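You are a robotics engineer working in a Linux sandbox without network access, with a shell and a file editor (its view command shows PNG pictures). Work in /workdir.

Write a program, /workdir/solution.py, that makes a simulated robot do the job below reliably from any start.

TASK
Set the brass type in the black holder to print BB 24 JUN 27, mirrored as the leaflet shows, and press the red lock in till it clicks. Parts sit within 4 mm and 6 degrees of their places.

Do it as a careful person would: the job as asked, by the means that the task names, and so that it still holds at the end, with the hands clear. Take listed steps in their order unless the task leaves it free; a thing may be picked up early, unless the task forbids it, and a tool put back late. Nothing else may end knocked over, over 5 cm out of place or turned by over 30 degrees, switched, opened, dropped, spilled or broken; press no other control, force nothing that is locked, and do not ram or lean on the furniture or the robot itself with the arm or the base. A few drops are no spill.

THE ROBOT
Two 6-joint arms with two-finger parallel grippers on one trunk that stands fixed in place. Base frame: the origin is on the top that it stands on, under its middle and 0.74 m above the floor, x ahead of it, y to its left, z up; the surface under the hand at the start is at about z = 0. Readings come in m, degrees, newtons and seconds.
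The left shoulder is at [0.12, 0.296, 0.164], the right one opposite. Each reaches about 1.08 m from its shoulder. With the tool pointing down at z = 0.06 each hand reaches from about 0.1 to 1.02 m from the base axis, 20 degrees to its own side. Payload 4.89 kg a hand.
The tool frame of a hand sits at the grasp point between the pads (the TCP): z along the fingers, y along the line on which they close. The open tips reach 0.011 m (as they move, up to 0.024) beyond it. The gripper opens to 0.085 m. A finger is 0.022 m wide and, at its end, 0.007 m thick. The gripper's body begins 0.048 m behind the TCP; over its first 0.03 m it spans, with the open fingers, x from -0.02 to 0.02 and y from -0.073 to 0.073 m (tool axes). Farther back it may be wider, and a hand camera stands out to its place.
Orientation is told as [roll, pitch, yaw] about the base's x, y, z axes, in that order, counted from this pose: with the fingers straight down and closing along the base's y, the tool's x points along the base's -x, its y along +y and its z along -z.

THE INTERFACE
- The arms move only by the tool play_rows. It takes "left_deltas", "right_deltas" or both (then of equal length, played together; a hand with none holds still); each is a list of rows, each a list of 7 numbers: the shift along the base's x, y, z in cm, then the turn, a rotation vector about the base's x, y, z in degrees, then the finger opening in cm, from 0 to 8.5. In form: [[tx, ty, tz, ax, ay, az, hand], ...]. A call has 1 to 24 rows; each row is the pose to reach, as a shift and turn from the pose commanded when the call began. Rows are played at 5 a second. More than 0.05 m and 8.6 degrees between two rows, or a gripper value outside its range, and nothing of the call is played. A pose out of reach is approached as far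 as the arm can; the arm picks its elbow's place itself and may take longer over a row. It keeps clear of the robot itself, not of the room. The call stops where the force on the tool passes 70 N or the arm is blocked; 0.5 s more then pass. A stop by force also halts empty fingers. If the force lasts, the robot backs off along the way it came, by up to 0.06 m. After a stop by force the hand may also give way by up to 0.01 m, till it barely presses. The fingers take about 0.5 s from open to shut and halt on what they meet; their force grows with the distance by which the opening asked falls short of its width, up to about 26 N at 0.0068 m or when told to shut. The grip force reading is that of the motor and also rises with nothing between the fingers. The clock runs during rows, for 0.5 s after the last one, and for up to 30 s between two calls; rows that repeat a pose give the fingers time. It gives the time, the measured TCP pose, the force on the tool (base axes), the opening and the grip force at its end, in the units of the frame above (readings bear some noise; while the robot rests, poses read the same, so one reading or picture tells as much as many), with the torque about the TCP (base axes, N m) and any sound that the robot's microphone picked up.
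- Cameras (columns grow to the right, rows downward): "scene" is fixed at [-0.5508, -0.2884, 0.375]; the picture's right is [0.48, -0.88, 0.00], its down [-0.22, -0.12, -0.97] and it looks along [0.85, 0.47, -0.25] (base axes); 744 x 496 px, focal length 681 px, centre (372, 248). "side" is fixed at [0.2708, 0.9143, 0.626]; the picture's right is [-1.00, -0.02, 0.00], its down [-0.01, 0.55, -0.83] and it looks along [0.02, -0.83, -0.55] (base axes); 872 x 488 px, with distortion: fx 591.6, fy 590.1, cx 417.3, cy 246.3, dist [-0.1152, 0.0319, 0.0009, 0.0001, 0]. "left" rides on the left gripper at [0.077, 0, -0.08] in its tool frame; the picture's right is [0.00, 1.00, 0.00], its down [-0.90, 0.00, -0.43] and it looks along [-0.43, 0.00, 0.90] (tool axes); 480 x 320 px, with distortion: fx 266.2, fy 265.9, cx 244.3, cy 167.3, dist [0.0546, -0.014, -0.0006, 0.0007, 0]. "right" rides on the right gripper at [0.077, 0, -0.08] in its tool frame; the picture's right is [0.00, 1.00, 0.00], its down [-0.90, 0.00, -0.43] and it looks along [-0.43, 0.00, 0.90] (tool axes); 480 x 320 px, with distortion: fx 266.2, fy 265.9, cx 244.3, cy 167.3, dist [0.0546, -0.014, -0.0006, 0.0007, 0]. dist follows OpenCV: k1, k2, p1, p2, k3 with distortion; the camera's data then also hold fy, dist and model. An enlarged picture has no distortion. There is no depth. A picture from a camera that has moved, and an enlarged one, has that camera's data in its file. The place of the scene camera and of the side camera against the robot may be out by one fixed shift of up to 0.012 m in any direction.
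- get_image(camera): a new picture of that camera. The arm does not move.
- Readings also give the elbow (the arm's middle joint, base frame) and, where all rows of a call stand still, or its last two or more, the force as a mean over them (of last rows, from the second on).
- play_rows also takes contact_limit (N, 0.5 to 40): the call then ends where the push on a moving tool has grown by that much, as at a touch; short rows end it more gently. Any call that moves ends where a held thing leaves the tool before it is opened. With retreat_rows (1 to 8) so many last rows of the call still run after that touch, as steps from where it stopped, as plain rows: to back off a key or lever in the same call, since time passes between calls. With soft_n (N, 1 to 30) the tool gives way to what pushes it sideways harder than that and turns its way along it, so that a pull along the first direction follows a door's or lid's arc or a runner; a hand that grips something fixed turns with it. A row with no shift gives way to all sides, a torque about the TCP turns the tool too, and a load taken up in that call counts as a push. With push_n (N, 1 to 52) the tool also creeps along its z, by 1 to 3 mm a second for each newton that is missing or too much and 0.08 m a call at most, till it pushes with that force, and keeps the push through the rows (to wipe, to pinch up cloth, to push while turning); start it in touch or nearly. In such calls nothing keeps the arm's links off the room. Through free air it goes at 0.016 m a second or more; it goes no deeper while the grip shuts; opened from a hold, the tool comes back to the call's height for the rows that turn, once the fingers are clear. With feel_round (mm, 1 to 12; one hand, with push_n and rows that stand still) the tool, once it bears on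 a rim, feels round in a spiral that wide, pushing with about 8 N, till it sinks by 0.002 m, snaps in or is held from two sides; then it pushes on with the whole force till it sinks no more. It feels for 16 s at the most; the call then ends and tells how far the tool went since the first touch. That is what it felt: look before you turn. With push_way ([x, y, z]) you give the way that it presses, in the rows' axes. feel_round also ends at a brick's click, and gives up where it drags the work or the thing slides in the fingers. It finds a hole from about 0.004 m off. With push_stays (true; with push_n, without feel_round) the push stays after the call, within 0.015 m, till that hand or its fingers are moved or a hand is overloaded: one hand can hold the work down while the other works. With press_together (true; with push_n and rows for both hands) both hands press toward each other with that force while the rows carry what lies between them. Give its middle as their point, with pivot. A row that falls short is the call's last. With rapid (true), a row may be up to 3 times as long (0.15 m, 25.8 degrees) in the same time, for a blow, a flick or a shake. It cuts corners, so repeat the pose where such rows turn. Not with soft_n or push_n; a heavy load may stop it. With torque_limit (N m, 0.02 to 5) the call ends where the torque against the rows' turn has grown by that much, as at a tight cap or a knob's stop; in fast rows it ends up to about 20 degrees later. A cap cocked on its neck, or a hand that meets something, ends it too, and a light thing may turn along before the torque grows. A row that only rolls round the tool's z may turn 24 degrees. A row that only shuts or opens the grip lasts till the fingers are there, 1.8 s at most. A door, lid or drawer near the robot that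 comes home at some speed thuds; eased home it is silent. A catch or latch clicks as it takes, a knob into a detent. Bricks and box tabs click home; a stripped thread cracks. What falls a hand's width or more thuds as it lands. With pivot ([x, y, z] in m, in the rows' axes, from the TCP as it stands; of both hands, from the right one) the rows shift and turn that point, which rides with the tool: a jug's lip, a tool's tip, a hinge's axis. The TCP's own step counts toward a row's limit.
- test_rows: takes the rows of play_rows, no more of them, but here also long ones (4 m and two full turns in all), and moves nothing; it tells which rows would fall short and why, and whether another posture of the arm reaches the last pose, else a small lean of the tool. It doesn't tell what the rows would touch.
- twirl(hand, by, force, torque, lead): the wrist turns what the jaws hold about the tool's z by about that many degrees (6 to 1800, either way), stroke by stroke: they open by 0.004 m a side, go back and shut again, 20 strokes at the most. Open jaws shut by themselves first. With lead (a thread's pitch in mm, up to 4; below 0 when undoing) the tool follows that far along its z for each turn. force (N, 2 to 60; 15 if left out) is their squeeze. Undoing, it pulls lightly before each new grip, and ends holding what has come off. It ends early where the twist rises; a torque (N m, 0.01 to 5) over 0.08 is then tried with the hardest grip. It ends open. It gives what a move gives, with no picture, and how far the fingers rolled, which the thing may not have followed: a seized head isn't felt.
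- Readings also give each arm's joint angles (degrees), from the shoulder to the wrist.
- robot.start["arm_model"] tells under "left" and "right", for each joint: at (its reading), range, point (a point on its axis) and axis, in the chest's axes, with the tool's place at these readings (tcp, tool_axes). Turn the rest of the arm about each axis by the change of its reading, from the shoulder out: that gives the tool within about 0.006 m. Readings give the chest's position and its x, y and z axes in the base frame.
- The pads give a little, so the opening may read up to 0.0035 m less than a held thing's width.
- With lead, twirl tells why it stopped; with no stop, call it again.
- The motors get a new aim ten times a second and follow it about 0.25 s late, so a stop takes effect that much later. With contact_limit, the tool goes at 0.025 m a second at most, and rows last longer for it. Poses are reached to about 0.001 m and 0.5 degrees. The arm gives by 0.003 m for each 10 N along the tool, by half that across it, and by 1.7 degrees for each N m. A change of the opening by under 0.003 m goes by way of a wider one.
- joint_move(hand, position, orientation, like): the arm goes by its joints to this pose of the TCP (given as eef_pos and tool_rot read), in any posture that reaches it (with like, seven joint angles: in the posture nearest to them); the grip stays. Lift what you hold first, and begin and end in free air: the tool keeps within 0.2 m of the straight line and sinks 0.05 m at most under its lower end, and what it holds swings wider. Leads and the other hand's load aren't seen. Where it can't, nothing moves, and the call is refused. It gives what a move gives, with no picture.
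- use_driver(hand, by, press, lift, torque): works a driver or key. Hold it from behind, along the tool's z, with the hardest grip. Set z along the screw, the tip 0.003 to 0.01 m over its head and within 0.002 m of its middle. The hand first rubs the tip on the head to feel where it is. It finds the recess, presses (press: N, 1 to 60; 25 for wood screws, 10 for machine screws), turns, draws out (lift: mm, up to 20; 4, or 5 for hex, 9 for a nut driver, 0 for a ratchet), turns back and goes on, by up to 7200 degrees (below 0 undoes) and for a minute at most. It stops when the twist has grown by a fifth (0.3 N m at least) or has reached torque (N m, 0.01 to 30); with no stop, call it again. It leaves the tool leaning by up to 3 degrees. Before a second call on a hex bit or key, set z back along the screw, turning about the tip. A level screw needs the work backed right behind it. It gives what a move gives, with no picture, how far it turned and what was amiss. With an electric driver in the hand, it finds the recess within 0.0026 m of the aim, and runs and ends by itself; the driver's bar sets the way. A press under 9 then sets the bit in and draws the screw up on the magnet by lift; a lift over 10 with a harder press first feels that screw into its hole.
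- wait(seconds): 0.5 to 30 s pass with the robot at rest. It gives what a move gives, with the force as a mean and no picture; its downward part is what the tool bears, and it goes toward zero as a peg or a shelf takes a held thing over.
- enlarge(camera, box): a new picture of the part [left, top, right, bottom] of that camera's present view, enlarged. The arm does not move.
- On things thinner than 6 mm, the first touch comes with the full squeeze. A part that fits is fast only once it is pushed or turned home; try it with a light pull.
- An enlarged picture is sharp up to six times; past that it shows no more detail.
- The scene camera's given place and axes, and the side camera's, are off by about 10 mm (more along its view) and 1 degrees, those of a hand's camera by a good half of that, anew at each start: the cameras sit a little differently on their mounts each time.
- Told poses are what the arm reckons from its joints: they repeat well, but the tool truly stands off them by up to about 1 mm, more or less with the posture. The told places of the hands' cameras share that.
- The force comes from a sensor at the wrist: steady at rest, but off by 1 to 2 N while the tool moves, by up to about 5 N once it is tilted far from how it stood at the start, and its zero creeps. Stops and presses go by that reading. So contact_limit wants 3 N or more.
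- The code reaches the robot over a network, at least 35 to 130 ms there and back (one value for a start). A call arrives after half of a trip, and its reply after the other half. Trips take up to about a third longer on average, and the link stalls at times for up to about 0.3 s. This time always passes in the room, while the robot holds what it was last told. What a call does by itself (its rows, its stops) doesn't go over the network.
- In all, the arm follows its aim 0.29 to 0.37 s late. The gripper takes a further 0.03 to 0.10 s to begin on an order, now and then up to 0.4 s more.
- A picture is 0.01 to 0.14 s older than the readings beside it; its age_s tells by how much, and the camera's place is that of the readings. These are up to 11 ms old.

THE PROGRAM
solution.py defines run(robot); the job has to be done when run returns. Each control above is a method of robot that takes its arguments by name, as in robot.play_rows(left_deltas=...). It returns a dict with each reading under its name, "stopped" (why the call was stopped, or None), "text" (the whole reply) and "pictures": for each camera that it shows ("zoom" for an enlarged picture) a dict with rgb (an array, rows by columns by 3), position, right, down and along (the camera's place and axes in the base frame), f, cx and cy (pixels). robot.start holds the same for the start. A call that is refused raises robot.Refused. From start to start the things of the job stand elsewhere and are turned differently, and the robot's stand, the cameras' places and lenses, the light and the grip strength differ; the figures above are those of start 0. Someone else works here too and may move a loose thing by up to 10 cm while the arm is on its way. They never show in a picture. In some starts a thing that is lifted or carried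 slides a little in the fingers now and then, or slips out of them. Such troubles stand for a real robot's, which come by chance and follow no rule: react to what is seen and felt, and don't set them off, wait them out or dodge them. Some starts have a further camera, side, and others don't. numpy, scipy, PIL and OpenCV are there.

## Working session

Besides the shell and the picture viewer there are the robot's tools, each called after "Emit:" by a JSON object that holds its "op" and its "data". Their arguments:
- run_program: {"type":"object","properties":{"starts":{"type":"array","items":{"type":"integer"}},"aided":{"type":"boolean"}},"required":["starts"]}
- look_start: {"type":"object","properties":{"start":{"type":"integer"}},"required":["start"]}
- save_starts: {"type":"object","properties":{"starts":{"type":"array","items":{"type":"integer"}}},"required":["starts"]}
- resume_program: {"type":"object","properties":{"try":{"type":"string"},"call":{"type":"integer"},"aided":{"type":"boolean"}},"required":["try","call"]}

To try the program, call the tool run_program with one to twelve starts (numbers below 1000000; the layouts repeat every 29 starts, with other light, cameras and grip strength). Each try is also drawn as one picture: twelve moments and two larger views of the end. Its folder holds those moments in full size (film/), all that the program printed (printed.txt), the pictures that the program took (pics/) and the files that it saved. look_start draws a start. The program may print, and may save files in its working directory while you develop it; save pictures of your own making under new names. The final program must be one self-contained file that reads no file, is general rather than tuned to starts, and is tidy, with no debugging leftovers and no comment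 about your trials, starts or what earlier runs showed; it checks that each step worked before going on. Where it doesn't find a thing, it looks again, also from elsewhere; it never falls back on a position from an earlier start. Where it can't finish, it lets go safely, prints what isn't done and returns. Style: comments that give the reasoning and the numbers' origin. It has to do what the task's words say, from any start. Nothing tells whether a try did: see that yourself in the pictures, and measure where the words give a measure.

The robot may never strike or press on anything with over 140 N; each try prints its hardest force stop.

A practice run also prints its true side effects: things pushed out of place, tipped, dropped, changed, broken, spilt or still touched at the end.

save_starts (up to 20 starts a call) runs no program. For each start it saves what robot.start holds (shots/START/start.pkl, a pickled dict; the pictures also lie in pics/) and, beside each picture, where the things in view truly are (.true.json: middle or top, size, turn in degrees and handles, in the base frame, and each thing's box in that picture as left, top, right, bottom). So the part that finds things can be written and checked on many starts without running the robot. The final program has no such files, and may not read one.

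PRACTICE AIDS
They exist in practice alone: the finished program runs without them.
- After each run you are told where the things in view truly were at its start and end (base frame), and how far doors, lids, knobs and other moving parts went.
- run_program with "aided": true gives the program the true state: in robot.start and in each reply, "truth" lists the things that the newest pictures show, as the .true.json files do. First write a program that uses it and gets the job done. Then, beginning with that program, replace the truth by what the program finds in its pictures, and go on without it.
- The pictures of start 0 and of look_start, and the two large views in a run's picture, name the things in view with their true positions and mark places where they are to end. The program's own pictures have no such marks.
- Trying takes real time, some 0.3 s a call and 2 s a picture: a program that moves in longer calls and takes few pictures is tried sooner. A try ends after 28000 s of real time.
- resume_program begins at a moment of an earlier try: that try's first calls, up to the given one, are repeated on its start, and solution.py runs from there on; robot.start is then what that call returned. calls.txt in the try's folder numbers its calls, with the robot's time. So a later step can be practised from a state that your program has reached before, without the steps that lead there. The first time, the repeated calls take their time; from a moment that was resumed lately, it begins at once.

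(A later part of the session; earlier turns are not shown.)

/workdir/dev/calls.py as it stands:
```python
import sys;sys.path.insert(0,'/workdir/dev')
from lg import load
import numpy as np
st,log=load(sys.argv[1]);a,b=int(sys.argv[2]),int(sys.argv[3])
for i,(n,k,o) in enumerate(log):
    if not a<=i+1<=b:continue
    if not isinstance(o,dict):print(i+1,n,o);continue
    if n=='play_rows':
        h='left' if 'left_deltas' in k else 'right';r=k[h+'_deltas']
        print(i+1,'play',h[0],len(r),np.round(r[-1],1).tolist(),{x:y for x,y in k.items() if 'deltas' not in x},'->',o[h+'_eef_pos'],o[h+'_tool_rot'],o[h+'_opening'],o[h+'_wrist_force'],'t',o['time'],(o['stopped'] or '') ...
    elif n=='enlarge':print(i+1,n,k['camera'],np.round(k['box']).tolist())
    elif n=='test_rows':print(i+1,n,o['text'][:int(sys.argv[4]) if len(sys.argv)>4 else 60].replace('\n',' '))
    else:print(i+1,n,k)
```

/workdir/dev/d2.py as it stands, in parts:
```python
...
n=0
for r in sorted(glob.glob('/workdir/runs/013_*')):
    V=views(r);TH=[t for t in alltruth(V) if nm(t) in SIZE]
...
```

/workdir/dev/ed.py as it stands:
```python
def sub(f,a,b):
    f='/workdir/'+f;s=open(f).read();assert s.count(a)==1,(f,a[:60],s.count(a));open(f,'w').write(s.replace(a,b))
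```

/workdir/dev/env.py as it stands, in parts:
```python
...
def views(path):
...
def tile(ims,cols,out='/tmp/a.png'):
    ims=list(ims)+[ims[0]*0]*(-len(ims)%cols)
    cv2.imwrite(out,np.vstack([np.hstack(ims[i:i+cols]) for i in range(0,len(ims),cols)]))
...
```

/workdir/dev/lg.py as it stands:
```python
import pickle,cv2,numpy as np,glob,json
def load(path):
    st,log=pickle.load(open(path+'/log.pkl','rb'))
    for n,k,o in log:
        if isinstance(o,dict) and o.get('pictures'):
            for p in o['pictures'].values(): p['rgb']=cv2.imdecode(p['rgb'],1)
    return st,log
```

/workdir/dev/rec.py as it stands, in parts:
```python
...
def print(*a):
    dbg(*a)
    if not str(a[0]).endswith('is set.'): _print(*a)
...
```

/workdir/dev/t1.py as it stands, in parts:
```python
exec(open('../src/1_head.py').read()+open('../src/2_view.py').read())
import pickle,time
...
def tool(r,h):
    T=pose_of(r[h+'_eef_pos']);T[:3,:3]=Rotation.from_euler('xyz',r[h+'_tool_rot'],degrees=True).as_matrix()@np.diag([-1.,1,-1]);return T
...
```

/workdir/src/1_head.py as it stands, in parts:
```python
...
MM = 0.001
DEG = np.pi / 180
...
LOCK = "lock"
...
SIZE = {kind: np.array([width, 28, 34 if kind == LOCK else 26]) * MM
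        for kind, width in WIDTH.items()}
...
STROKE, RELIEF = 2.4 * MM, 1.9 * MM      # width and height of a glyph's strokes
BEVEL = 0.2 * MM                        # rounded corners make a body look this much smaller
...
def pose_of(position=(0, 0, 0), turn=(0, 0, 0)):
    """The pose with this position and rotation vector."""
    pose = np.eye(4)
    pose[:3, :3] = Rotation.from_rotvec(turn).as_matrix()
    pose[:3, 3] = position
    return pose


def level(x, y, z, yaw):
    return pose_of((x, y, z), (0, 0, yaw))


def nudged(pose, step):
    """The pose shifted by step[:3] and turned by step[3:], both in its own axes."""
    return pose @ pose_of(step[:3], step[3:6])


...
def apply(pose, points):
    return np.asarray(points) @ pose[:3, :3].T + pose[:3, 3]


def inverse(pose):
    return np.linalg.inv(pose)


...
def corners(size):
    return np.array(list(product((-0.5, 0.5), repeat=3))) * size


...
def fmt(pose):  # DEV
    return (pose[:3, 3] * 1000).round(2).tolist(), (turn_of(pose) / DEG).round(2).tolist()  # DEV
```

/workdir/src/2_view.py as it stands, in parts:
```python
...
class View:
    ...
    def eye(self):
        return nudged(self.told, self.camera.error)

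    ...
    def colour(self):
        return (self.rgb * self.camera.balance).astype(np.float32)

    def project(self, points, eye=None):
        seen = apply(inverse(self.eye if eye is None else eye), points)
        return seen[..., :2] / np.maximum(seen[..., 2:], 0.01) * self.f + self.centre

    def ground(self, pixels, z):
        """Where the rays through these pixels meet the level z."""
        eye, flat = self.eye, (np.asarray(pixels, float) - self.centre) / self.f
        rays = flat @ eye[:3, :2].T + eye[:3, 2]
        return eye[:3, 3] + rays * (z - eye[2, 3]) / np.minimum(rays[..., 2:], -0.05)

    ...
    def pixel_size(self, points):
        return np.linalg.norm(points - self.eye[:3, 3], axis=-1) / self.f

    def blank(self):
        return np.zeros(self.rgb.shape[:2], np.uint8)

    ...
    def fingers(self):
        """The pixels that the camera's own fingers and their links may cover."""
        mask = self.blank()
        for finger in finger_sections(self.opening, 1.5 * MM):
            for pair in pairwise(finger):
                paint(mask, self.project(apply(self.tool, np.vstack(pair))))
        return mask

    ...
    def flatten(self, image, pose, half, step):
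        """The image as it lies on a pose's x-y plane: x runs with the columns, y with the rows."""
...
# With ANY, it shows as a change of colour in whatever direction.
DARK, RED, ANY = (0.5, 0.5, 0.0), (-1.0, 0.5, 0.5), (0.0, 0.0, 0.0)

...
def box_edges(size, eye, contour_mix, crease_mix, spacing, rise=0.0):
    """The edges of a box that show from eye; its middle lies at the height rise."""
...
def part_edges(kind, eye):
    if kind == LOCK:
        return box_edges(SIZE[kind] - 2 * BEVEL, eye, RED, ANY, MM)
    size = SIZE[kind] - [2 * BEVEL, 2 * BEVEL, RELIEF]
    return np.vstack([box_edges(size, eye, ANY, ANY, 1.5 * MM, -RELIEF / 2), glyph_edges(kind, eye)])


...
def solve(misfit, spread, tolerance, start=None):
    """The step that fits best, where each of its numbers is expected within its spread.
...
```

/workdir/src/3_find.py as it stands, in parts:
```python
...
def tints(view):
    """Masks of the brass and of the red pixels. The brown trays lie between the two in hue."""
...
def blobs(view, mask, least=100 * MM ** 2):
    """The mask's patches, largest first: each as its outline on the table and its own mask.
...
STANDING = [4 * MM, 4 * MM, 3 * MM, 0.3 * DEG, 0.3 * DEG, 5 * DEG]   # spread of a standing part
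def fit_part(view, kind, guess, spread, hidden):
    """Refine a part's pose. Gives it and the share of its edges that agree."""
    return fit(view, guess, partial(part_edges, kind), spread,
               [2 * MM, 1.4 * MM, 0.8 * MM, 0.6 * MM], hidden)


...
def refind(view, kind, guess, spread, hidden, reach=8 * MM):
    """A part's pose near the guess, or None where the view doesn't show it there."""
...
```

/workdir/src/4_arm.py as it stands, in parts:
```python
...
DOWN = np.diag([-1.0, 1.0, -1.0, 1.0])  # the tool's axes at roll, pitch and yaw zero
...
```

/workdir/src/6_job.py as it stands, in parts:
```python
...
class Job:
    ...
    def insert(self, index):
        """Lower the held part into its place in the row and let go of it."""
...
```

```bash
cd /workdir && grep -h "calibrat" runs/015_start*/dev.txt | grep -v views | cut -c1-130; grep -h "calibration views" runs/015_start*/dev.txt | awk '{printf $4" "}'; echo; grep -A9 -m1 "pick 7" runs/015_start1/dev.txt | cut -c1-170; echo; grep -A14 -m1 "pick lock" runs/015_start2/dev.txt | cut -c1-170; echo;  grep -A22 -m1 "pick JUN" runs/015_start5/dev.txt | cut -c1-170; grep -A4 -m1 "pick lock" runs/015_start5/dev.txt | cut -c1-170;  grep -A4 -m1 "pick lock" runs/015_start6/dev.txt | cut -c1-170
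```

```text
[26] calibrated right 0.99 ([274.85, -49.07, 0.0], [-0.0, -0.0, -90.02]) ([2.62, -0.91, -11.19], [0.09, -0.45, 0.61])
[73] calibrated left 0.97 ([273.84, -48.82, 0.0], [0.0, 0.0, -89.36]) ([-2.3, 2.21, 5.19], [-0.34, -0.57, -1.02])
[26] calibrated right 0.99 ([324.42, 98.99, 0.0], [0.0, 0.0, -89.98]) ([1.07, -0.14, -2.36], [0.22, 0.7, 0.42])
[74] calibrated left 1.0 ([325.85, 99.06, 0.0], [-0.0, -0.0, -90.03]) ([10.1, -4.01, 2.42], [0.3, -0.32, 0.89])
[26] calibrated right 1.0 ([325.6, 99.47, 0.0], [-0.0, -0.0, -90.02]) ([-7.24, -2.18, -7.4], [-0.4, -0.44, -0.48])
[73] calibrated left 1.0 ([325.41, 99.46, 0.0], [-0.0, -0.0, -90.1]) ([-1.05, 2.11, -15.17], [-0.4, 0.6, 0.25])
[26] calibrated right 1.0 ([325.56, -49.23, 0.0], [0.0, 0.0, -89.59]) ([2.06, 3.15, -2.94], [-0.48, 0.15, -0.11])
[73] calibrated left 0.98 ([324.45, -49.63, 0.0], [-0.0, -0.0, -90.4]) ([2.12, -4.07, 5.19], [0.15, -0.46, 0.85])
[25] calibrated right 0.99 ([324.57, 50.2, 0.0], [0.0, 0.0, -89.85]) ([2.89, -2.48, 0.31], [0.11, 0.05, 0.2])
[75] calibrated left 0.99 ([326.4, 48.63, 0.0], [-0.0, -0.0, -90.21]) ([2.45, -2.67, 2.95], [0.03, -0.27, -0.29])
[25] calibrated right 1.0 ([324.97, -100.5, 0.0], [-0.0, -0.0, -90.46]) ([1.29, -4.55, 6.65], [0.12, 0.0, 0.65])
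[73] calibrated left 0.99 ([325.96, -100.95, 0.0], [-0.0, -0.0, -90.17]) ([2.74, -1.52, -7.76], [0.14, -0.45, 0.43])
6 6 6 5 6 6 6 6 6 6 6 6 
[89] pick 7 right plain 3
[91]   refind 7 0.94 1.0 ([0.14, 0.08, -1.81], [-0.08, 0.07, -0.25])
[94]   refind 7 0.89 0.98 ([0.53, -0.02, 0.38], [-0.04, 0.14, -0.04])
[100]   refind 7 0.83 0.87 ([0.5, 0.47, 0.98], [0.17, 0.92, -0.01])
[101]   holder 0.97 ([0.69, 1.31, -0.41], [-0.0, -0.01, -0.51]) held ([-2.25, -0.47, 23.78], [1.45, 0.26, -179.99])
[103]   over ([2.1, 0.47, -0.58], [0.17, 0.13, -0.13])
[104]   down ([2.05, 0.37, 1.43], [0.17, 0.23, -0.13]) [ 0.  -0.1  0.3] True
[105]   slid ([1.8, 0.07, 1.52], [0.17, 0.13, -0.13]) [-0.3 -0.6  0.4] True
[108]   refind 7 0.88 0.94 ([1.75, 0.19, 2.2], [-0.15, 0.19, -0.1])
[109] pick 7 right plain 3

[376] pick lock right plain 3
[378]   refind lock 0.91 0.83 ([-0.31, -0.33, 1.15], [-0.08, 0.35, -1.02])
[381]   refind lock 0.7 0.83 ([0.26, -0.04, -0.67], [0.05, 0.01, -0.05])
[386]   refind lock 0.61 0.3 ([-11.25, -0.88, 3.45], [0.02, -5.96, 0.05])
[386] Trying again: lock is not seen in the fingers as it was taken.
[388] aside ([260.0, 80.0, 17.0], [-0.0, -0.0, -90.0]) 3
[391]   stands ([-0.48, -0.34, -0.02], [0.1, -0.0, -0.2]) [-0.6  0.   1.1]
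[403] pick lock right plain 3
[405]   refind lock 0.89 0.81 ([1.93, -0.9, -1.08], [-0.15, 0.12, 0.2])
[408]   refind lock 0.7 0.24 ([-3.95, 0.38, -0.58], [0.16, 0.01, -5.21])
[408] Trying again: lock is no longer where it was seen.
[414]   found lock ([259.76, 79.27, 19.13], [-0.24, 0.01, 89.67])
[416] pick lock right plain 3
[419]   refind lock 0.88 0.79 ([-0.32, -0.1, -2.65], [0.27, 0.03, -0.62])
[422]   refind lock score 0.57 lock

[145] pick JUN right plain 3
[147]   refind JUN 0.85 0.93 ([-1.47, -0.94, 4.13], [0.29, 0.05, 0.05])
[150]   refind JUN 0.83 0.87 ([-0.75, -0.06, -1.03], [0.11, 0.07, -0.05])
[155]   refind JUN 0.77 0.85 ([0.08, -0.87, -1.17], [0.19, 0.72, 0.0])
[156]   holder 0.21 ([0.58, 0.33, 0.08], [-0.0, -0.0, -0.18]) held ([0.11, 0.87, 25.66], [-1.13, -0.3, 179.99])
[158]   over ([1.9, 0.14, -0.26], [0.19, 0.12, 0.12])
[159]   down ([1.9, 0.34, 10.34], [0.19, 0.12, 0.12]) [ 0.4  0.3 -1.9] True
[162]   refind JUN 0.79 0.86 ([-0.25, 0.45, 0.17], [-0.07, 0.1, 0.0])
[163]   holder 0.25 ([0.7, 0.45, 0.09], [-0.0, -0.0, -0.04]) held ([-0.14, 0.42, 25.48], [-1.28, -0.19, 179.99])
[165]   over ([2.17, 0.44, 0.42], [0.22, -0.28, 0.12])
[166]   down ([2.47, 0.64, 10.92], [0.22, -0.28, 0.12]) [ 0.2 -0.5 -2. ] True
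[169]   refind JUN 0.76 0.89 ([0.12, -0.41, -0.55], [-0.12, -0.05, -0.03])
[170]   holder 0.27 ([0.0, 0.18, 0.13], [-0.01, -0.0, -0.11]) held ([-0.03, 0.83, 26.04], [1.2, -0.0, -179.97])
[172]   over ([2.27, -0.46, 0.07], [-0.1, 0.17, 0.09])
[173]   down ([2.27, -0.46, 10.27], [-0.1, 0.17, 0.09]) [ 0.5  0.6 -1.8] True
[176]   refind JUN 0.77 0.9 ([0.08, 0.11, 0.08], [0.04, -0.08, 0.06])
[177]   holder 0.26 ([0.0, 0.09, 0.16], [-0.01, -0.0, -0.07]) held ([0.05, 0.72, 25.96], [-1.08, -0.06, 179.96])
[179]   over ([2.28, 1.35, -0.06], [-0.07, -0.01, -0.35])
[180]   down ([2.38, 1.35, 10.24], [-0.07, -0.01, -0.35]) [-0.5  0.3 -1.5] True
[183]   refind JUN 0.78 0.89 ([0.18, 0.13, 0.6], [0.03, -0.03, -0.07])
[184]   holder 0.27 ([-1.31, 0.41, -0.06], [0.0, -0.0, 0.04]) held ([0.23, 0.59, 25.37], [1.03, 0.1, -179.96])
[186]   over ([2.37, -1.22, -0.06], [-0.03, -0.04, 0.08])
[187]   down ([2.08, -1.82, 9.44], [-0.03, -0.04, 0.08]) [ 0.7  0.8 -2. ] True
[522] pick lock right plain 3
[524]   refind lock 0.91 0.83 ([-1.01, -2.28, 3.23], [0.24, 0.39, 0.3])
[527]   refind lock 0.69 0.18 ([-6.5, -0.3, -1.59], [-0.08, -0.01, 4.87])
[527] Trying again: lock is no longer where it was seen.
[533]   found lock ([138.94, 71.75, 18.39], [0.09, -0.03, 63.76])
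[242] pick lock right plain 3
[244]   refind lock 0.89 0.84 ([0.01, 0.45, 0.5], [-0.47, -0.39, -0.77])
[247]   refind lock score 0.59 lock
[247] Trying again: lock is no longer where it was seen.
[253]   found lock ([257.54, -128.63, 18.05], [0.38, -0.22, 69.62])
```

```bash
cd /workdir && cat > dev/show.py <<'E'
from env import *
ims=[]
for a in sys.argv[2:]:
    r,c=a.split(':');V={v.call:v for v in views('/workdir/runs/'+r)}
    for k in c.split(','):
        im=V[int(k)].rgb[...,::-1].copy();cv2.putText(im,r[4:]+':'+k,(4,14),0,.45,(255,0,0),1);ims.append(im)
tile(ims,int(sys.argv[1]))
E
python3 dev/show.py 3 015_start2:378,381,385,408 015_start5:155,156,524,527 015_start1:108; sed -n '/^\[108\]/,/^\[125\]/p' runs/015_start1/dev.txt | cut -c1-170; python3 dev/calls.py runs/015_start1 103 107 | cut -c1-250
```

```text
[108]   refind 7 0.88 0.94 ([1.75, 0.19, 2.2], [-0.15, 0.19, -0.1])
[109] pick 7 right plain 3
[111]   refind 7 0.88 0.9 ([0.12, 0.08, -0.03], [-0.11, 0.1, 0.11])
[114]   refind 7 0.84 0.84 ([-0.09, -0.2, 0.03], [-0.24, -0.04, 0.12])
[119]   refind 7 0.82 0.89 ([6.24, -0.46, 6.2], [-0.2, -1.11, -0.26])
[120]   holder 0.98 ([0.61, 1.42, -0.46], [-0.0, -0.01, -0.51]) held ([1.8, 0.46, 17.96], [-1.73, -0.32, -179.73])
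[120] Trying again: 7 has slid too far in the fingers.
[122] aside ([200.0, -40.0, 13.0], [0.0, 0.0, -30.0]) 3
[125]   stands ([0.09, -0.17, 6.21], [-0.0, -0.11, -0.06]) [0.1 0.4 1.2]
103 play r 8 [-0.0, 0.0, -3.0, -0.0, 0.0, 0.0, 0.0] {'contact_limit': 4.0} -> [0.275, 0.0194, 0.0648] [0.0, 0.8, 90.0] 0.028 [-0.4, 0.2, -0.4] t 102.3  
104 play r 13 [-0.0, 0.0, -1.5, -0.0, 0.0, 0.0, 0.0] {'contact_limit': 4.0} -> [0.2749, 0.0194, 0.0538] [0.0, 0.7, 90.0] 0.028 [0.0, -0.1, 0.3] t 105.4 stopped in row 12 (right hand): the force on the tool changed by as mu 
105 play r 3 [-0.0, 0.2, 0.0, -0.0, 0.0, 0.0, 0.0] {'contact_limit': 6} -> [0.2746, 0.0197, 0.0539] [0.0, 0.8, 90.0] 0.028 [-0.3, -0.6, 0.4] t 106.9 stopped in row 3 (right hand): the force on the tool changed by as muc 
106 play r 4 [0.0, 0.0, 0.0, -0.0, -0.0, -0.0, 3.6] {} -> [0.2746, 0.0197, 0.0538] [0.0, 0.9, 90.0] 0.036 [-0.2, 0.2, 0.4] t 108.7  
107 play r 3 [0.0, 0.0, 4.1, -0.0, 0.0, 0.0, 3.6] {} -> [0.2746, 0.0195, 0.0946] [0.0, 0.9, 90.0] 0.036 [-0.2, 0.1, -0.1] t 110.1  Traceback (most recent call last):
  File "/workdir/dev/show.py", line 6, in <module>
    im=V[int(k)].rgb[...,::-1].copy();cv2.putText(im,r[4:]+':'+k,(4,14),0,.45,(255,0,0),1);ims.append(im)
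       ~^^^^^^^^
KeyError: 385
```

```bash
cd /workdir && python3 dev/show.py 3 015_start2:378,381,386,408 015_start5:155,156,524,527 015_start1:108
```

```text
(no output)
```

View /tmp/a.png

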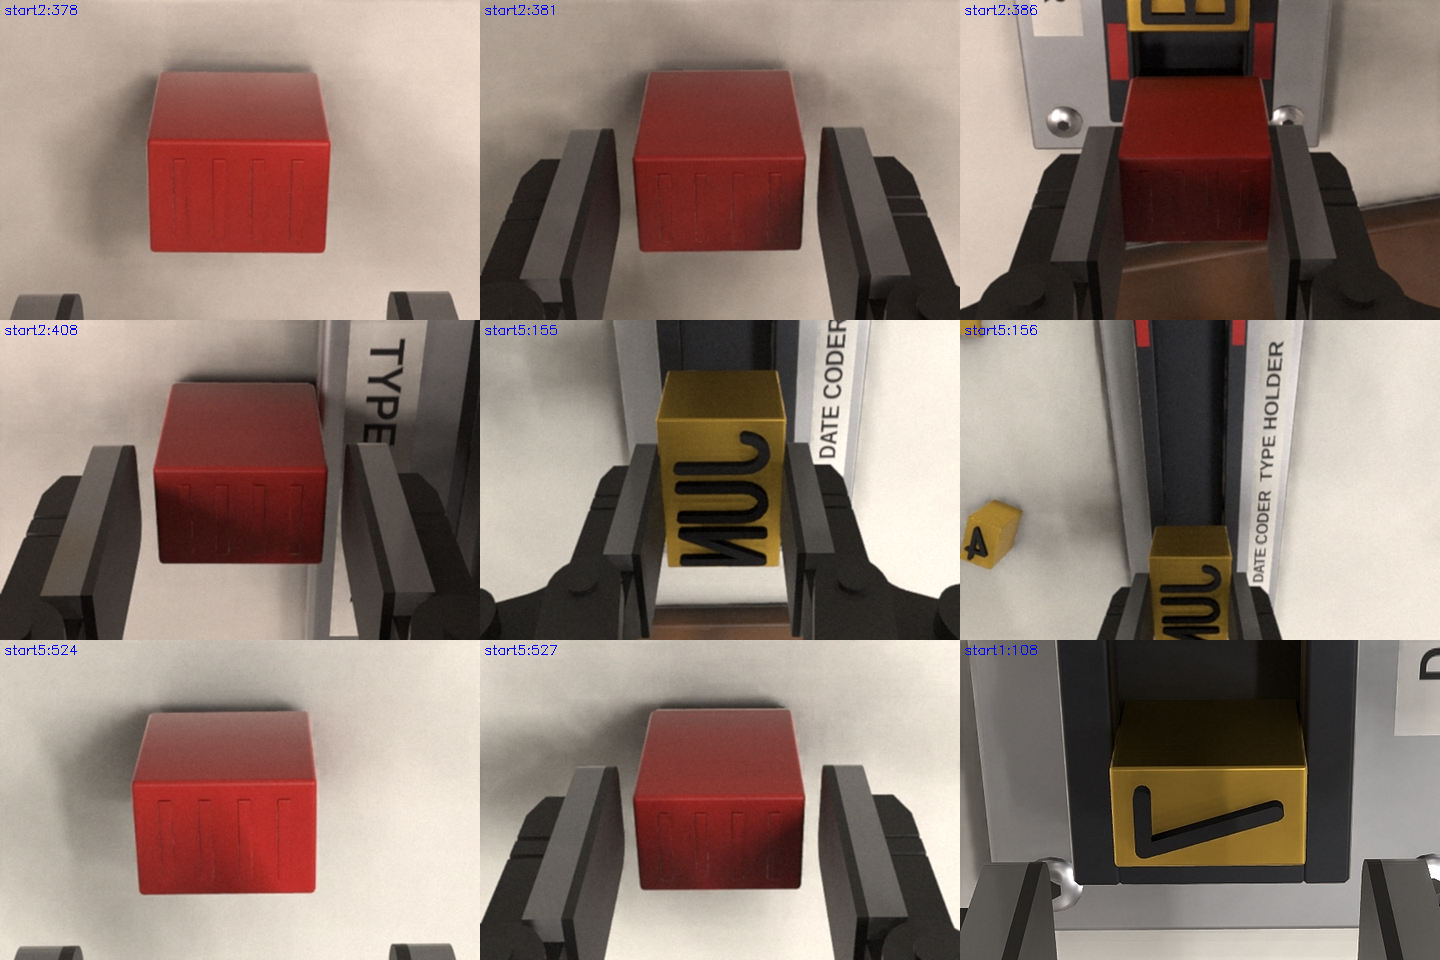

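```bash
cd /workdir && cat >> dev/env.py <<'E'
import re,ast
def cviews(run):
    """views with calibrated cameras; also holder per hand"""
    path='/workdir/runs/'+run;V=views(path);H={}
    for l in open(path+'/dev.txt'):
        m=re.match(r'\[\d+\] calibrated (\w+) [\d.]+ (\(.*?\)) (\(.*\))',l)
        if m:
            h,e=ast.literal_eval(m[2]),ast.literal_eval(m[3]);H[m[1]]=pose_of(np.array(h[0])*MM,np.array(h[1])*DEG)
            for v in V:
                if v.hand==m[1]:v.camera.error=np.r_[np.array(e[0])*MM,np.array(e[1])*DEG]
    return {v.call:v for v in V},H
def draw(v,pose,model,im=None,col=(0,255,0),S=2):
    if im is None: im=cv2.resize(v.rgb[...,::-1],None,fx=S,fy=S,interpolation=cv2.INTER_CUBIC)
    e=model(apply(inverse(pose),v.eye[:3,3]))
    for p in v.project(apply(pose,e[:,:3])): cv2.circle(im,tuple(((p+.5)*S-.5).round().astype(int).tolist()),1,col,-1)
    return im
E
cat > dev/c2.py <<'E'
from env import *
V,H=cviews('015_start1');ims=[]
for c in (100,119):
    v=V[c]
    g=v.tool@pose_of((-0.0035,0,0.0242))@DOWN@level(0,0,0,np.pi)
    for g in (g,g@level(0,0,0,np.pi)):
        p=refind(v,'7',g,[5 * MM, MM, 5 * MM, 0.5 * DEG, 8 * DEG, 0.5 * DEG],v.fingers(),.01)
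        if p is not None:
            print(c,fmt(inverse(v.tool)@p@DOWN));ims.append(draw(v,p,partial(part_edges,'7')))
tile(ims,2)
E
cd dev; python3 c2.py; cd ..; python3 dev/calls.py runs/015_start1 110 125 | cut -c1-200
```

```text
100 ([-1.83, 0.64, 23.75], [1.41, 0.56, -179.75])
100 ([-0.9, 6.47, 21.98], [-0.15, -0.02, -0.32])
119 ([2.23, 1.5, 18.04], [-1.83, -0.27, -179.75])
119 ([1.55, 8.3, 18.88], [0.01, 2.57, -0.38])
110 play r 2 [0.1, -0.3, 0.0, 1.1, 0.0, -0.1, 3.7] {} -> [0.2748, 0.0171, 0.0949] [0.2, -0.3, 90.0] 0.0371 [-0.2, 0.1, 0.4] t 111.5  
111 enlarge right [183.0, 151.0, 295.0, 226.0]
112 play r 1 [0.0, 0.1, 0.0, 0.1, 0.1, 0.1, 3.7] {} -> [0.2753, 0.018, 0.0947] [0.2, -0.3, 90.0] 0.0371 [-0.2, 0.1, 0.4] t 112.6  
113 play r 11 [0.0, 0.0, -4.2, -0.0, 0.0, 0.0, 3.7] {'contact_limit': 4.0} -> [0.2756, 0.0181, 0.0533] [0.2, -0.3, 90.0] 0.0371 [-0.3, 0.0, 0.7] t 115.5  
114 enlarge right [164.0, 177.0, 315.0, 277.0]
115 play r 4 [0.0, 0.0, 0.0, 0.0, 0.0, 0.0, 0.0] {} -> [0.2754, 0.018, 0.0533] [0.2, -0.3, 90.0] 0.028 [-0.9, 0.1, 1.1] t 117.4  
116 play r 2 [0.0, 0.0, 4.2, -0.0, -0.0, -0.0, 0.0] {} -> [0.2752, 0.0176, 0.0952] [0.2, -0.3, 90.0] 0.028 [0.5, -0.1, -1.0] t 118.6  
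117 test_rows every row is in reach
118 play r 1 [-0.2, 0.1, -0.0, -0.3, -0.3, 0.5, 0.0] {} -> [0.2734, 0.0185, 0.0947] [0.2, -0.3, 90.5] 0.028 [0.1, 0.3, -1.0] t 119.6  
119 enlarge right [155.0, 173.0, 322.0, 284.0]
120 enlarge right [82.0, 0.0, 409.0, 218.0]
121 play r 1 [0.0, 0.0, 0.0, -0.0, 0.0, 0.0, 0.0] {} -> [0.2734, 0.0185, 0.0947] [0.2, -0.3, 90.5] 0.028 [0.0, 0.2, -1.0] t 120.8  
122 test_rows every row is in reach
123 play r 9 [-7.4, -5.8, 0.0, 1.1, 0.3, 59.6, 0.0] {} -> [0.1995, -0.0392, 0.0946] [-0.2, -1.0, 150.2] 0.028 [0.3, 0.3, -0.7] t 123.5  
124 play r 14 [-0.0, 0.0, -5.6, 0.0, 0.0, 0.0, 0.0] {'contact_limit': 4.0} -> [0.199, -0.0393, 0.0388] [-0.2, -1.0, 150.2] 0.028 [-0.3, 0.1, 0.1] t 127.1  
125 play r 11 [-0.0, 0.0, -1.1, 0.0, 0.0, 0.0, 0.0] {'contact_limit': 4.0} -> [0.1989, -0.0391, 0.0372] [-0.2, -1.0, 150.2] 0.028 [0.1, 0.4, 1.2] t 128.5 stopped in row 4 (right hand): the force on th
```

View /tmp/a.png

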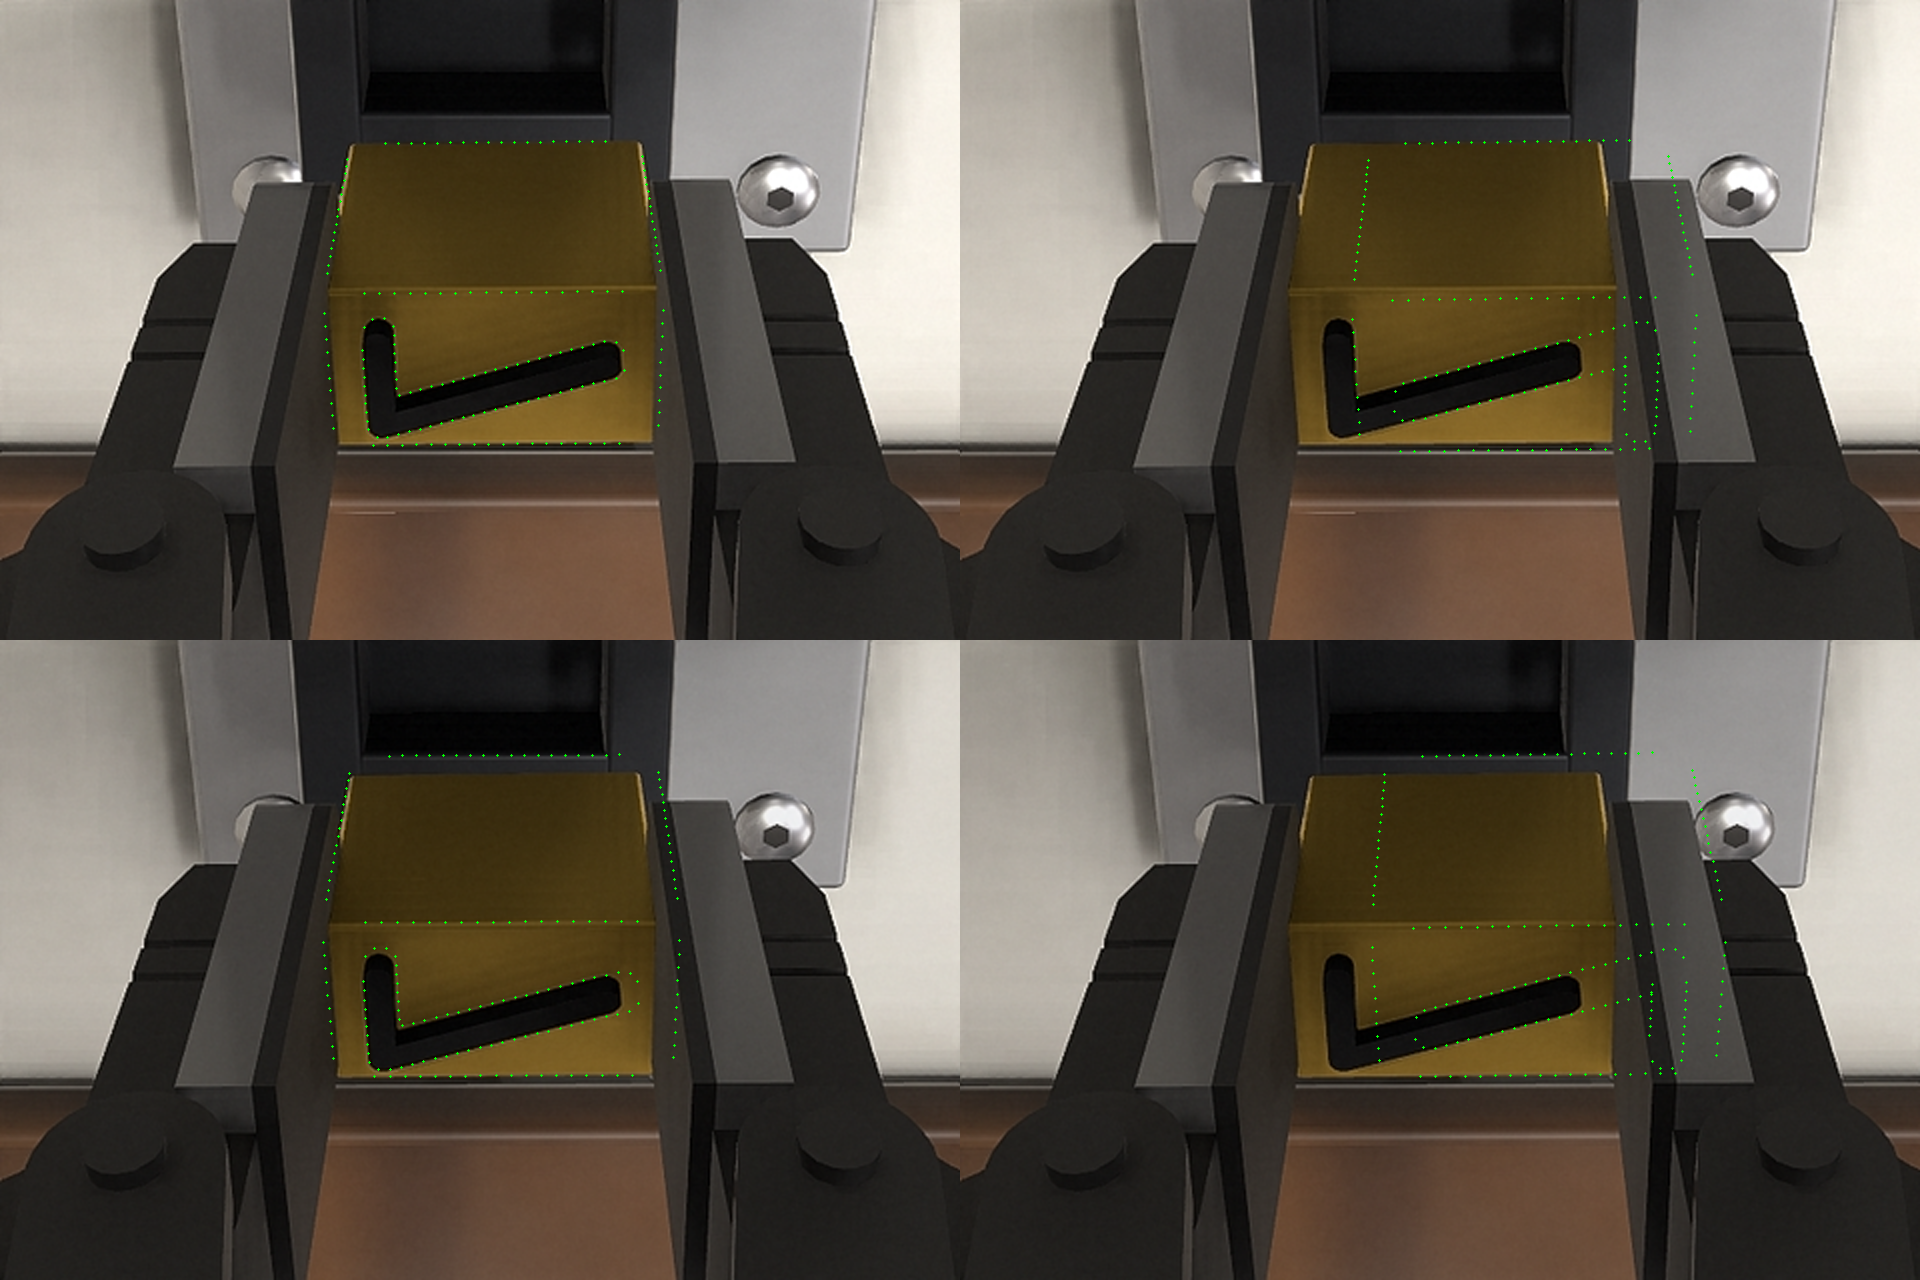

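```bash
cd /workdir && python3 - <<'E'
import sys;sys.path.insert(0,'dev')
from ed import sub
sub('src/2_view.py','DARK, RED, ANY = (0.5, 0.5, 0.0), (-1.0, 0.5, 0.5), (0.0, 0.0, 0.0)','DARK, RED, BRASS, ANY = (0.5, 0.5, 0.0), (-1.0, 0.5, 0.5), (0.25, -1.0, 0.75), (0.0, 0.0, 0.0)')
sub('src/2_view.py','box_edges(size, eye, ANY, ANY, 1.5 * MM, -RELIEF / 2)','box_edges(size, eye, BRASS, ANY, MM, -RELIEF / 2)')
E
cat > dev/c3.py <<'E'
from env import *
ims=[]
for run,calls in [('015_start2',[378,381,405,408]),('015_start5',[524,527]),('015_start6',[244,247])]:
    V,H=cviews(run)
    for c in calls:
        v=V[c];m=tints(v)[1];pts,blob=blobs(v,m)[0]
        ring=np.argwhere(blob&m)[:,::-1];dirs=np.array([[np.cos(a),np.sin(a)] for a in np.arange(24)*15*DEG])
        tgt=(ring@dirs.T).max(0)+.5;body=corners(SIZE[LOCK]-2*BEVEL)
        best=None
        for yaw in range(0,180,30):
            g=level(*v.ground(ring.mean(0),.017),yaw*DEG);ps=v.pixel_size(g[:3,3])
            f=lambda s:((v.project(apply(nudged(g,s),body))@dirs.T).max(0)-tgt)*ps
            s=None
            for tol in(5*MM,.7*MM):s=solve(f,[.02,.02,.003,.005,.005,.5],tol,s)
            e=np.abs(f(s)).mean()
            if best is None or e<best[0]:best=(e,nudged(g,s))
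        p,a=fit_part(v,LOCK,best[1],STANDING,v.blank())
        print(run,c,round(best[0]/MM,2),fmt(best[1]),fmt(p),round(a,2))
        face=v.flatten(v.colour[...,0],p@pose_of((0,0,.017)),(.011,.015),.1*MM)
        hp=np.log(face+10);hp=cv2.GaussianBlur(hp,(0,0),1.5)-cv2.GaussianBlur(hp,(0,0),10)
        ims.append(np.clip(128+hp*2000,0,255).astype(np.uint8))
tile(ims,8)
E
cd dev; python3 c3.py | cut -c1-200
```

```text
015_start2 378 1.97 ([431.96, 29.72, 15.08], [0.0, -0.02, 38.88]) ([428.29, 26.65, 21.74], [-0.13, 0.3, 42.91]) 0.55
015_start2 381 1.12 ([431.81, 29.69, 13.17], [0.01, -0.02, 48.78]) ([428.48, 26.7, 16.7], [-0.08, 0.51, 42.59]) 0.7
015_start2 405 1.76 ([259.24, 77.83, 15.44], [-0.02, 0.01, 89.35]) ([259.09, 78.03, 15.86], [0.22, 0.01, 90.08]) 0.82
015_start2 408 1.2 ([259.33, 76.48, 14.64], [-0.01, 0.01, 89.47]) ([259.1, 78.08, 16.51], [0.42, 0.12, 90.03]) 0.72
015_start5 524 2.17 ([140.39, 74.06, 15.1], [0.0, -0.02, 63.33]) ([139.1, 72.25, 16.74], [-0.19, 0.39, 63.41]) 0.83
015_start5 527 1.39 ([141.2, 76.1, 13.42], [0.01, -0.02, 63.41]) ([139.14, 72.55, 16.32], [-0.11, 0.31, 63.48]) 0.79
015_start6 244 1.66 ([259.17, -126.69, 14.84], [0.0, -0.02, 70.32]) ([258.23, -128.46, 16.71], [0.01, 0.38, 69.61]) 0.84
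015_start6 247 0.82 ([259.93, -124.36, 13.23], [0.01, -0.02, 67.47]) ([258.31, -128.34, 16.53], [-0.08, 0.55, 69.41]) 0.72
```

View /tmp/a.png

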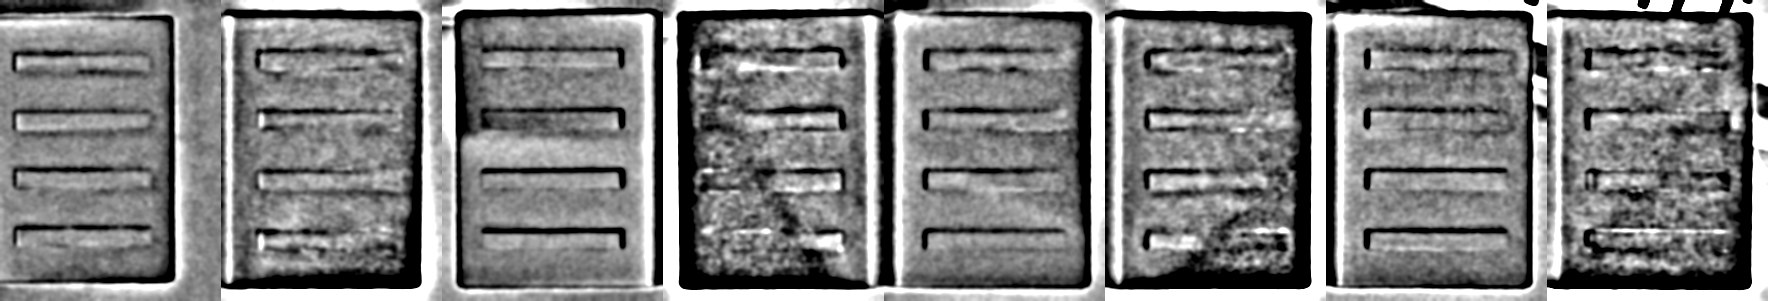

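```bash
cd /workdir/dev && cat > c4.py <<'E'
from env import *
ims=[]
for run,calls in [('015_start2',[378,386]),('015_start5',[524,527]),('015_start6',[244])]:
    V,H=cviews(run)
    for c in calls:
        v=V[c];r,g,b=cv2.GaussianBlur(v.colour,(0,0),.8).transpose(2,0,1)
        m=tints(v)[1]>0;m2=(r-g>.13*r+5)&(g-b<.3*(r-g))
        im=v.rgb[...,::-1].copy();im[m2&~m]=(255,255,0);im[m&~m2]=(0,255,0);ims.append(im)
        print([(int(r[y,240]),int(g[y,240]),int(b[y,240])) for y in (60,76,85,100,130,200,280)])
for run in ['015_start%d'%i for i in (1,2,3,4,5,6)]+['014_start0']:
    v=[v for v in views('../runs/'+run) if v.wide][1]
    r,g,b=cv2.GaussianBlur(v.colour,(0,0),.8).transpose(2,0,1)
    m=tints(v)[1]>0;m2=(r-g>.13*r+5)&(g-b<.3*(r-g))
    im=v.rgb[...,::-1].copy();im[m2&~m]=(255,255,0);im[m&~m2]=(0,255,0);ims.append(im)
tile(ims,4)
E
python3 c4.py
```

```text
[(142, 139, 138), (145, 108, 105), (141, 99, 97), (132, 81, 79), (128, 61, 59), (149, 46, 42), (181, 179, 177)]
[(24, 24, 26), (30, 10, 4), (77, 23, 10), (88, 22, 10), (93, 22, 16), (45, 15, 15), (73, 54, 42)]
[(130, 128, 127), (140, 111, 107), (134, 99, 96), (128, 85, 80), (131, 67, 65), (144, 38, 37), (209, 207, 206)]
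[(98, 97, 96), (119, 80, 77), (117, 72, 70), (117, 62, 60), (122, 54, 53), (106, 34, 32), (200, 201, 199)]
[(95, 92, 92), (102, 71, 70), (103, 66, 65), (99, 57, 55), (98, 46, 43), (139, 35, 32), (146, 145, 146)]
```

View /tmp/a.png

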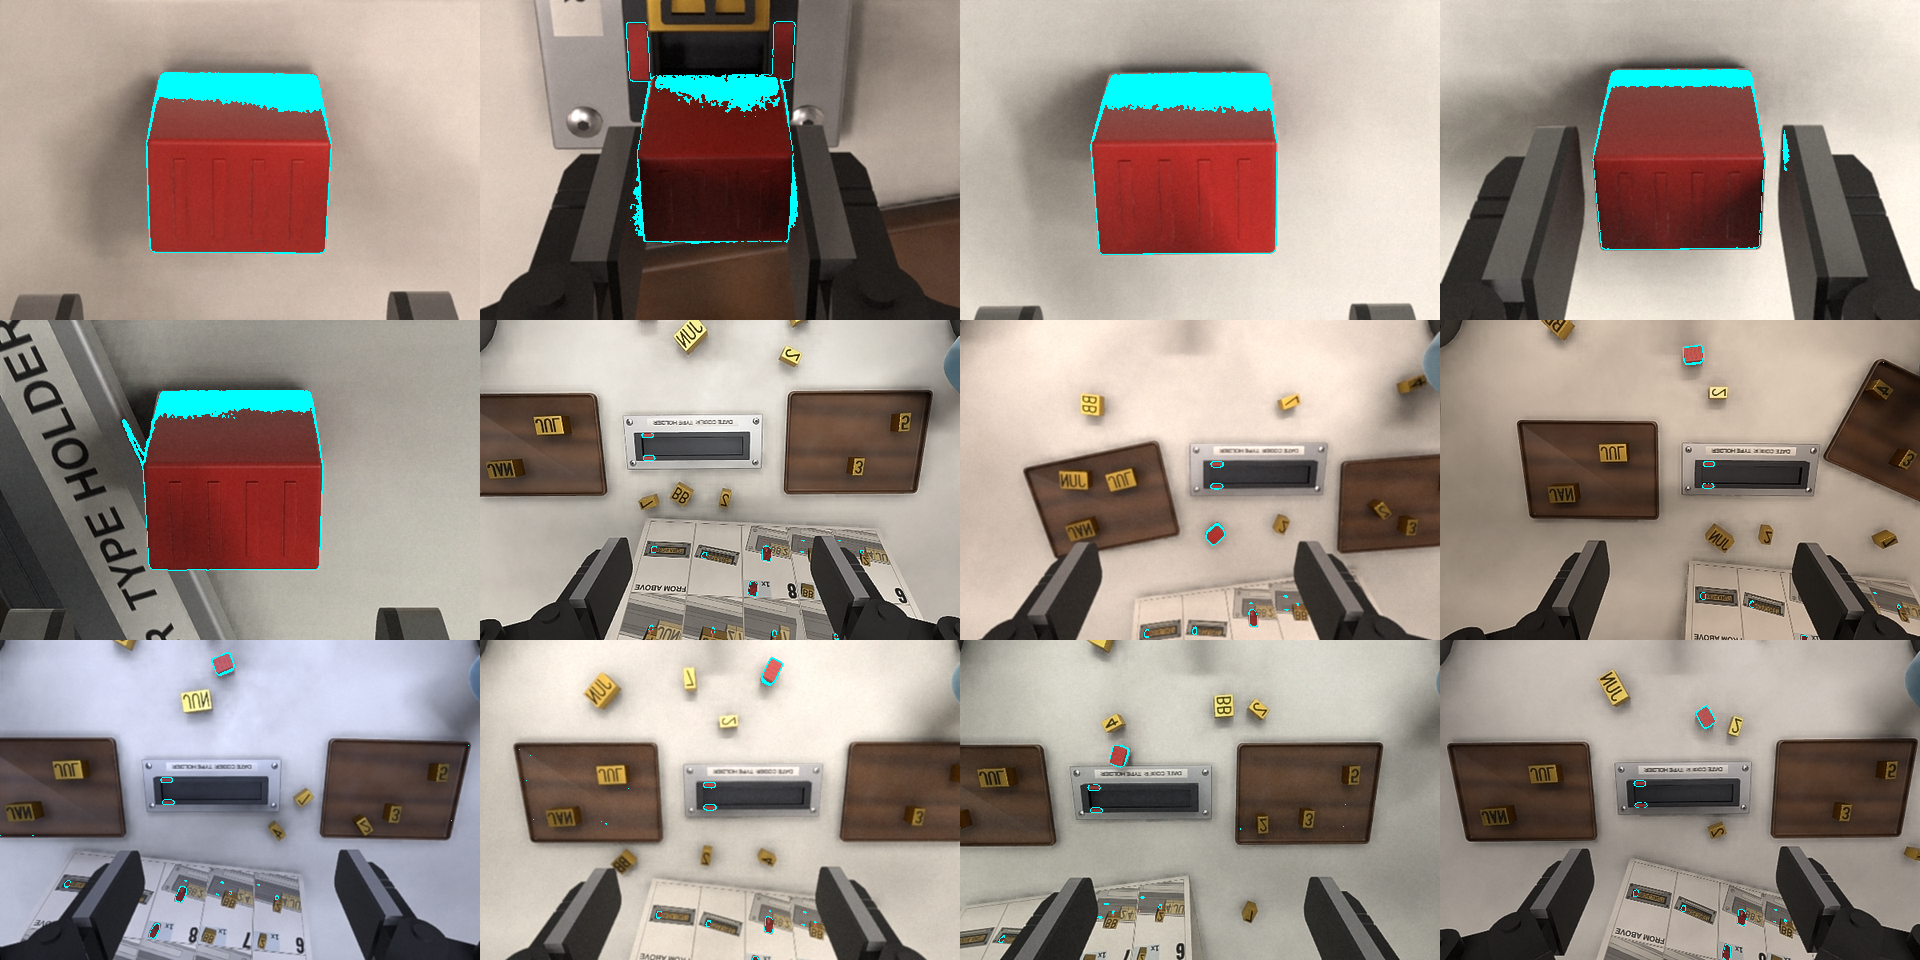

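```bash
cd /workdir && python3 - <<'E'
import sys;sys.path.insert(0,'dev')
from lg import load
st,log=load('runs/015_start1');print(log[103][2]['stopped']);print(log[103][2]['text'][-420:])
E
grep -B5 -A2 "no clear way" runs/015_start2/dev.txt runs/015_start6/dev.txt -h | cut -c1-150; grep -B4 -A3 "slipped out" runs/015_start{2,4,6}/dev.txt -h | cut -c1-130 | grep -v "^ "
```

```text
stopped in row 12 (right hand): the force on the tool changed by as much as was asked; the commanded pose now lies on the row's line, as far along as the tool got
ngles: [48.3, 13.5, 0.0, 122.1, 135.1, 90.5, -41.8]
right_elbow: [0.121, -0.3411, 0.5769]
right joints allow a turn about the tool's z of: [210.0, -130.0]
chest position: [0.0001, -0.0, 0.1641]
chest axes: [[1.0, 0.0, 0.0], [0.0, 1.0, 0.0], [0.0, 0.0, 1.0]]
stopped in row 12 (right hand): the force on the tool changed by as much as was asked; the commanded pose now lies on the row's line, as far along as the tool got
[276] aside ([260.0, 120.0, 13.0], [0.0, 0.0, 30.0]) 3
[280]   stands ([0.2, -0.68, -2.3], [-0.07, -0.1, -0.27]) [ 1.4 -2.8  0.1]
[292] pick 4 left plain 3
[294]   refind 4 0.91 0.92 ([0.83, -1.81, -0.01], [0.17, -0.2, -0.34])
[297]   refind 4 0.85 0.9 ([0.13, 0.06, 0.23], [0.03, 0.2, -0.21])
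[308] Trying again: no clear way for the left hand.
[310] aside ([260.0, 120.0, 13.0], [0.0, 0.0, 30.0]) 3
[313]   stands ([0.14, -0.45, 2.64], [0.1, -0.1, -0.3]) [-0.1  0.1  1. ]
--
[178] 4 is set.
[178]   at ([0.52, -0.85, 1.06], [-0.19, 0.34, -0.43]) 188.8
[179] pick 2 right plain 3
[181]   refind 2 0.87 0.98 ([2.52, -0.15, -2.71], [0.06, 0.23, -0.14])
[184]   refind 2 0.84 0.97 ([-0.19, 0.14, 0.06], [0.17, -0.28, 0.15])
[195] Trying again: no clear way for the right hand.
[197] aside ([260.0, -80.0, 13.0], [0.0, 0.0, 150.0]) 3
[200]   stands ([0.33, -0.03, 0.2], [-0.0, -0.1, -0.1]) [ 0.5 -0.1  0.8]
<run_path>.Trouble: lock slipped out of the fingers

--
[106]   at ([1.54, -0.76, 1.97], [-0.07, 0.12, 0.07]) 100.2
[110] pick 2 left ([0.0, 11.85, 21.02], [-23.51, 23.51, 87.75]) 3
[112]   refind 2 0.92 0.84 ([-0.58, -0.38, -2.88], [0.61, -0.03, -0.75])
[115]   refind 2 0.94 0.76 ([0.17, -0.31, -0.86], [-0.35, -0.1, -0.01])
[117] Trying again: 2 slipped out of the fingers.
[120] pick 2 left plain 3
[122]   refind 2 0.91 0.97 ([-1.06, 2.1, -2.21], [0.01, 0.09, -0.38])
[125]   refind 2 0.87 0.98 ([-0.4, -0.24, 0.52], [0.08, -0.11, -0.12])
--
[73] leaflet ([596.6, -221.21, 0.0], [0.0, 0.0, -82.26])
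[87] pick 7 left plain 3
[89]   refind 7 0.92 0.99 ([-3.31, -1.38, -1.5], [0.19, 0.23, 0.13])
[92]   refind 7 0.84 0.99 ([-0.17, -0.15, 0.65], [0.12, -0.12, 0.12])
[94] Trying again: 7 slipped out of the fingers.
[100]   found 7 ([534.52, 83.81, 14.67], [0.33, 0.35, -106.03])
[101] pick 7 left plain 3
[103]   refind 7 0.91 1.0 ([0.08, -0.22, -0.18], [0.22, -0.04, 0.11])
```

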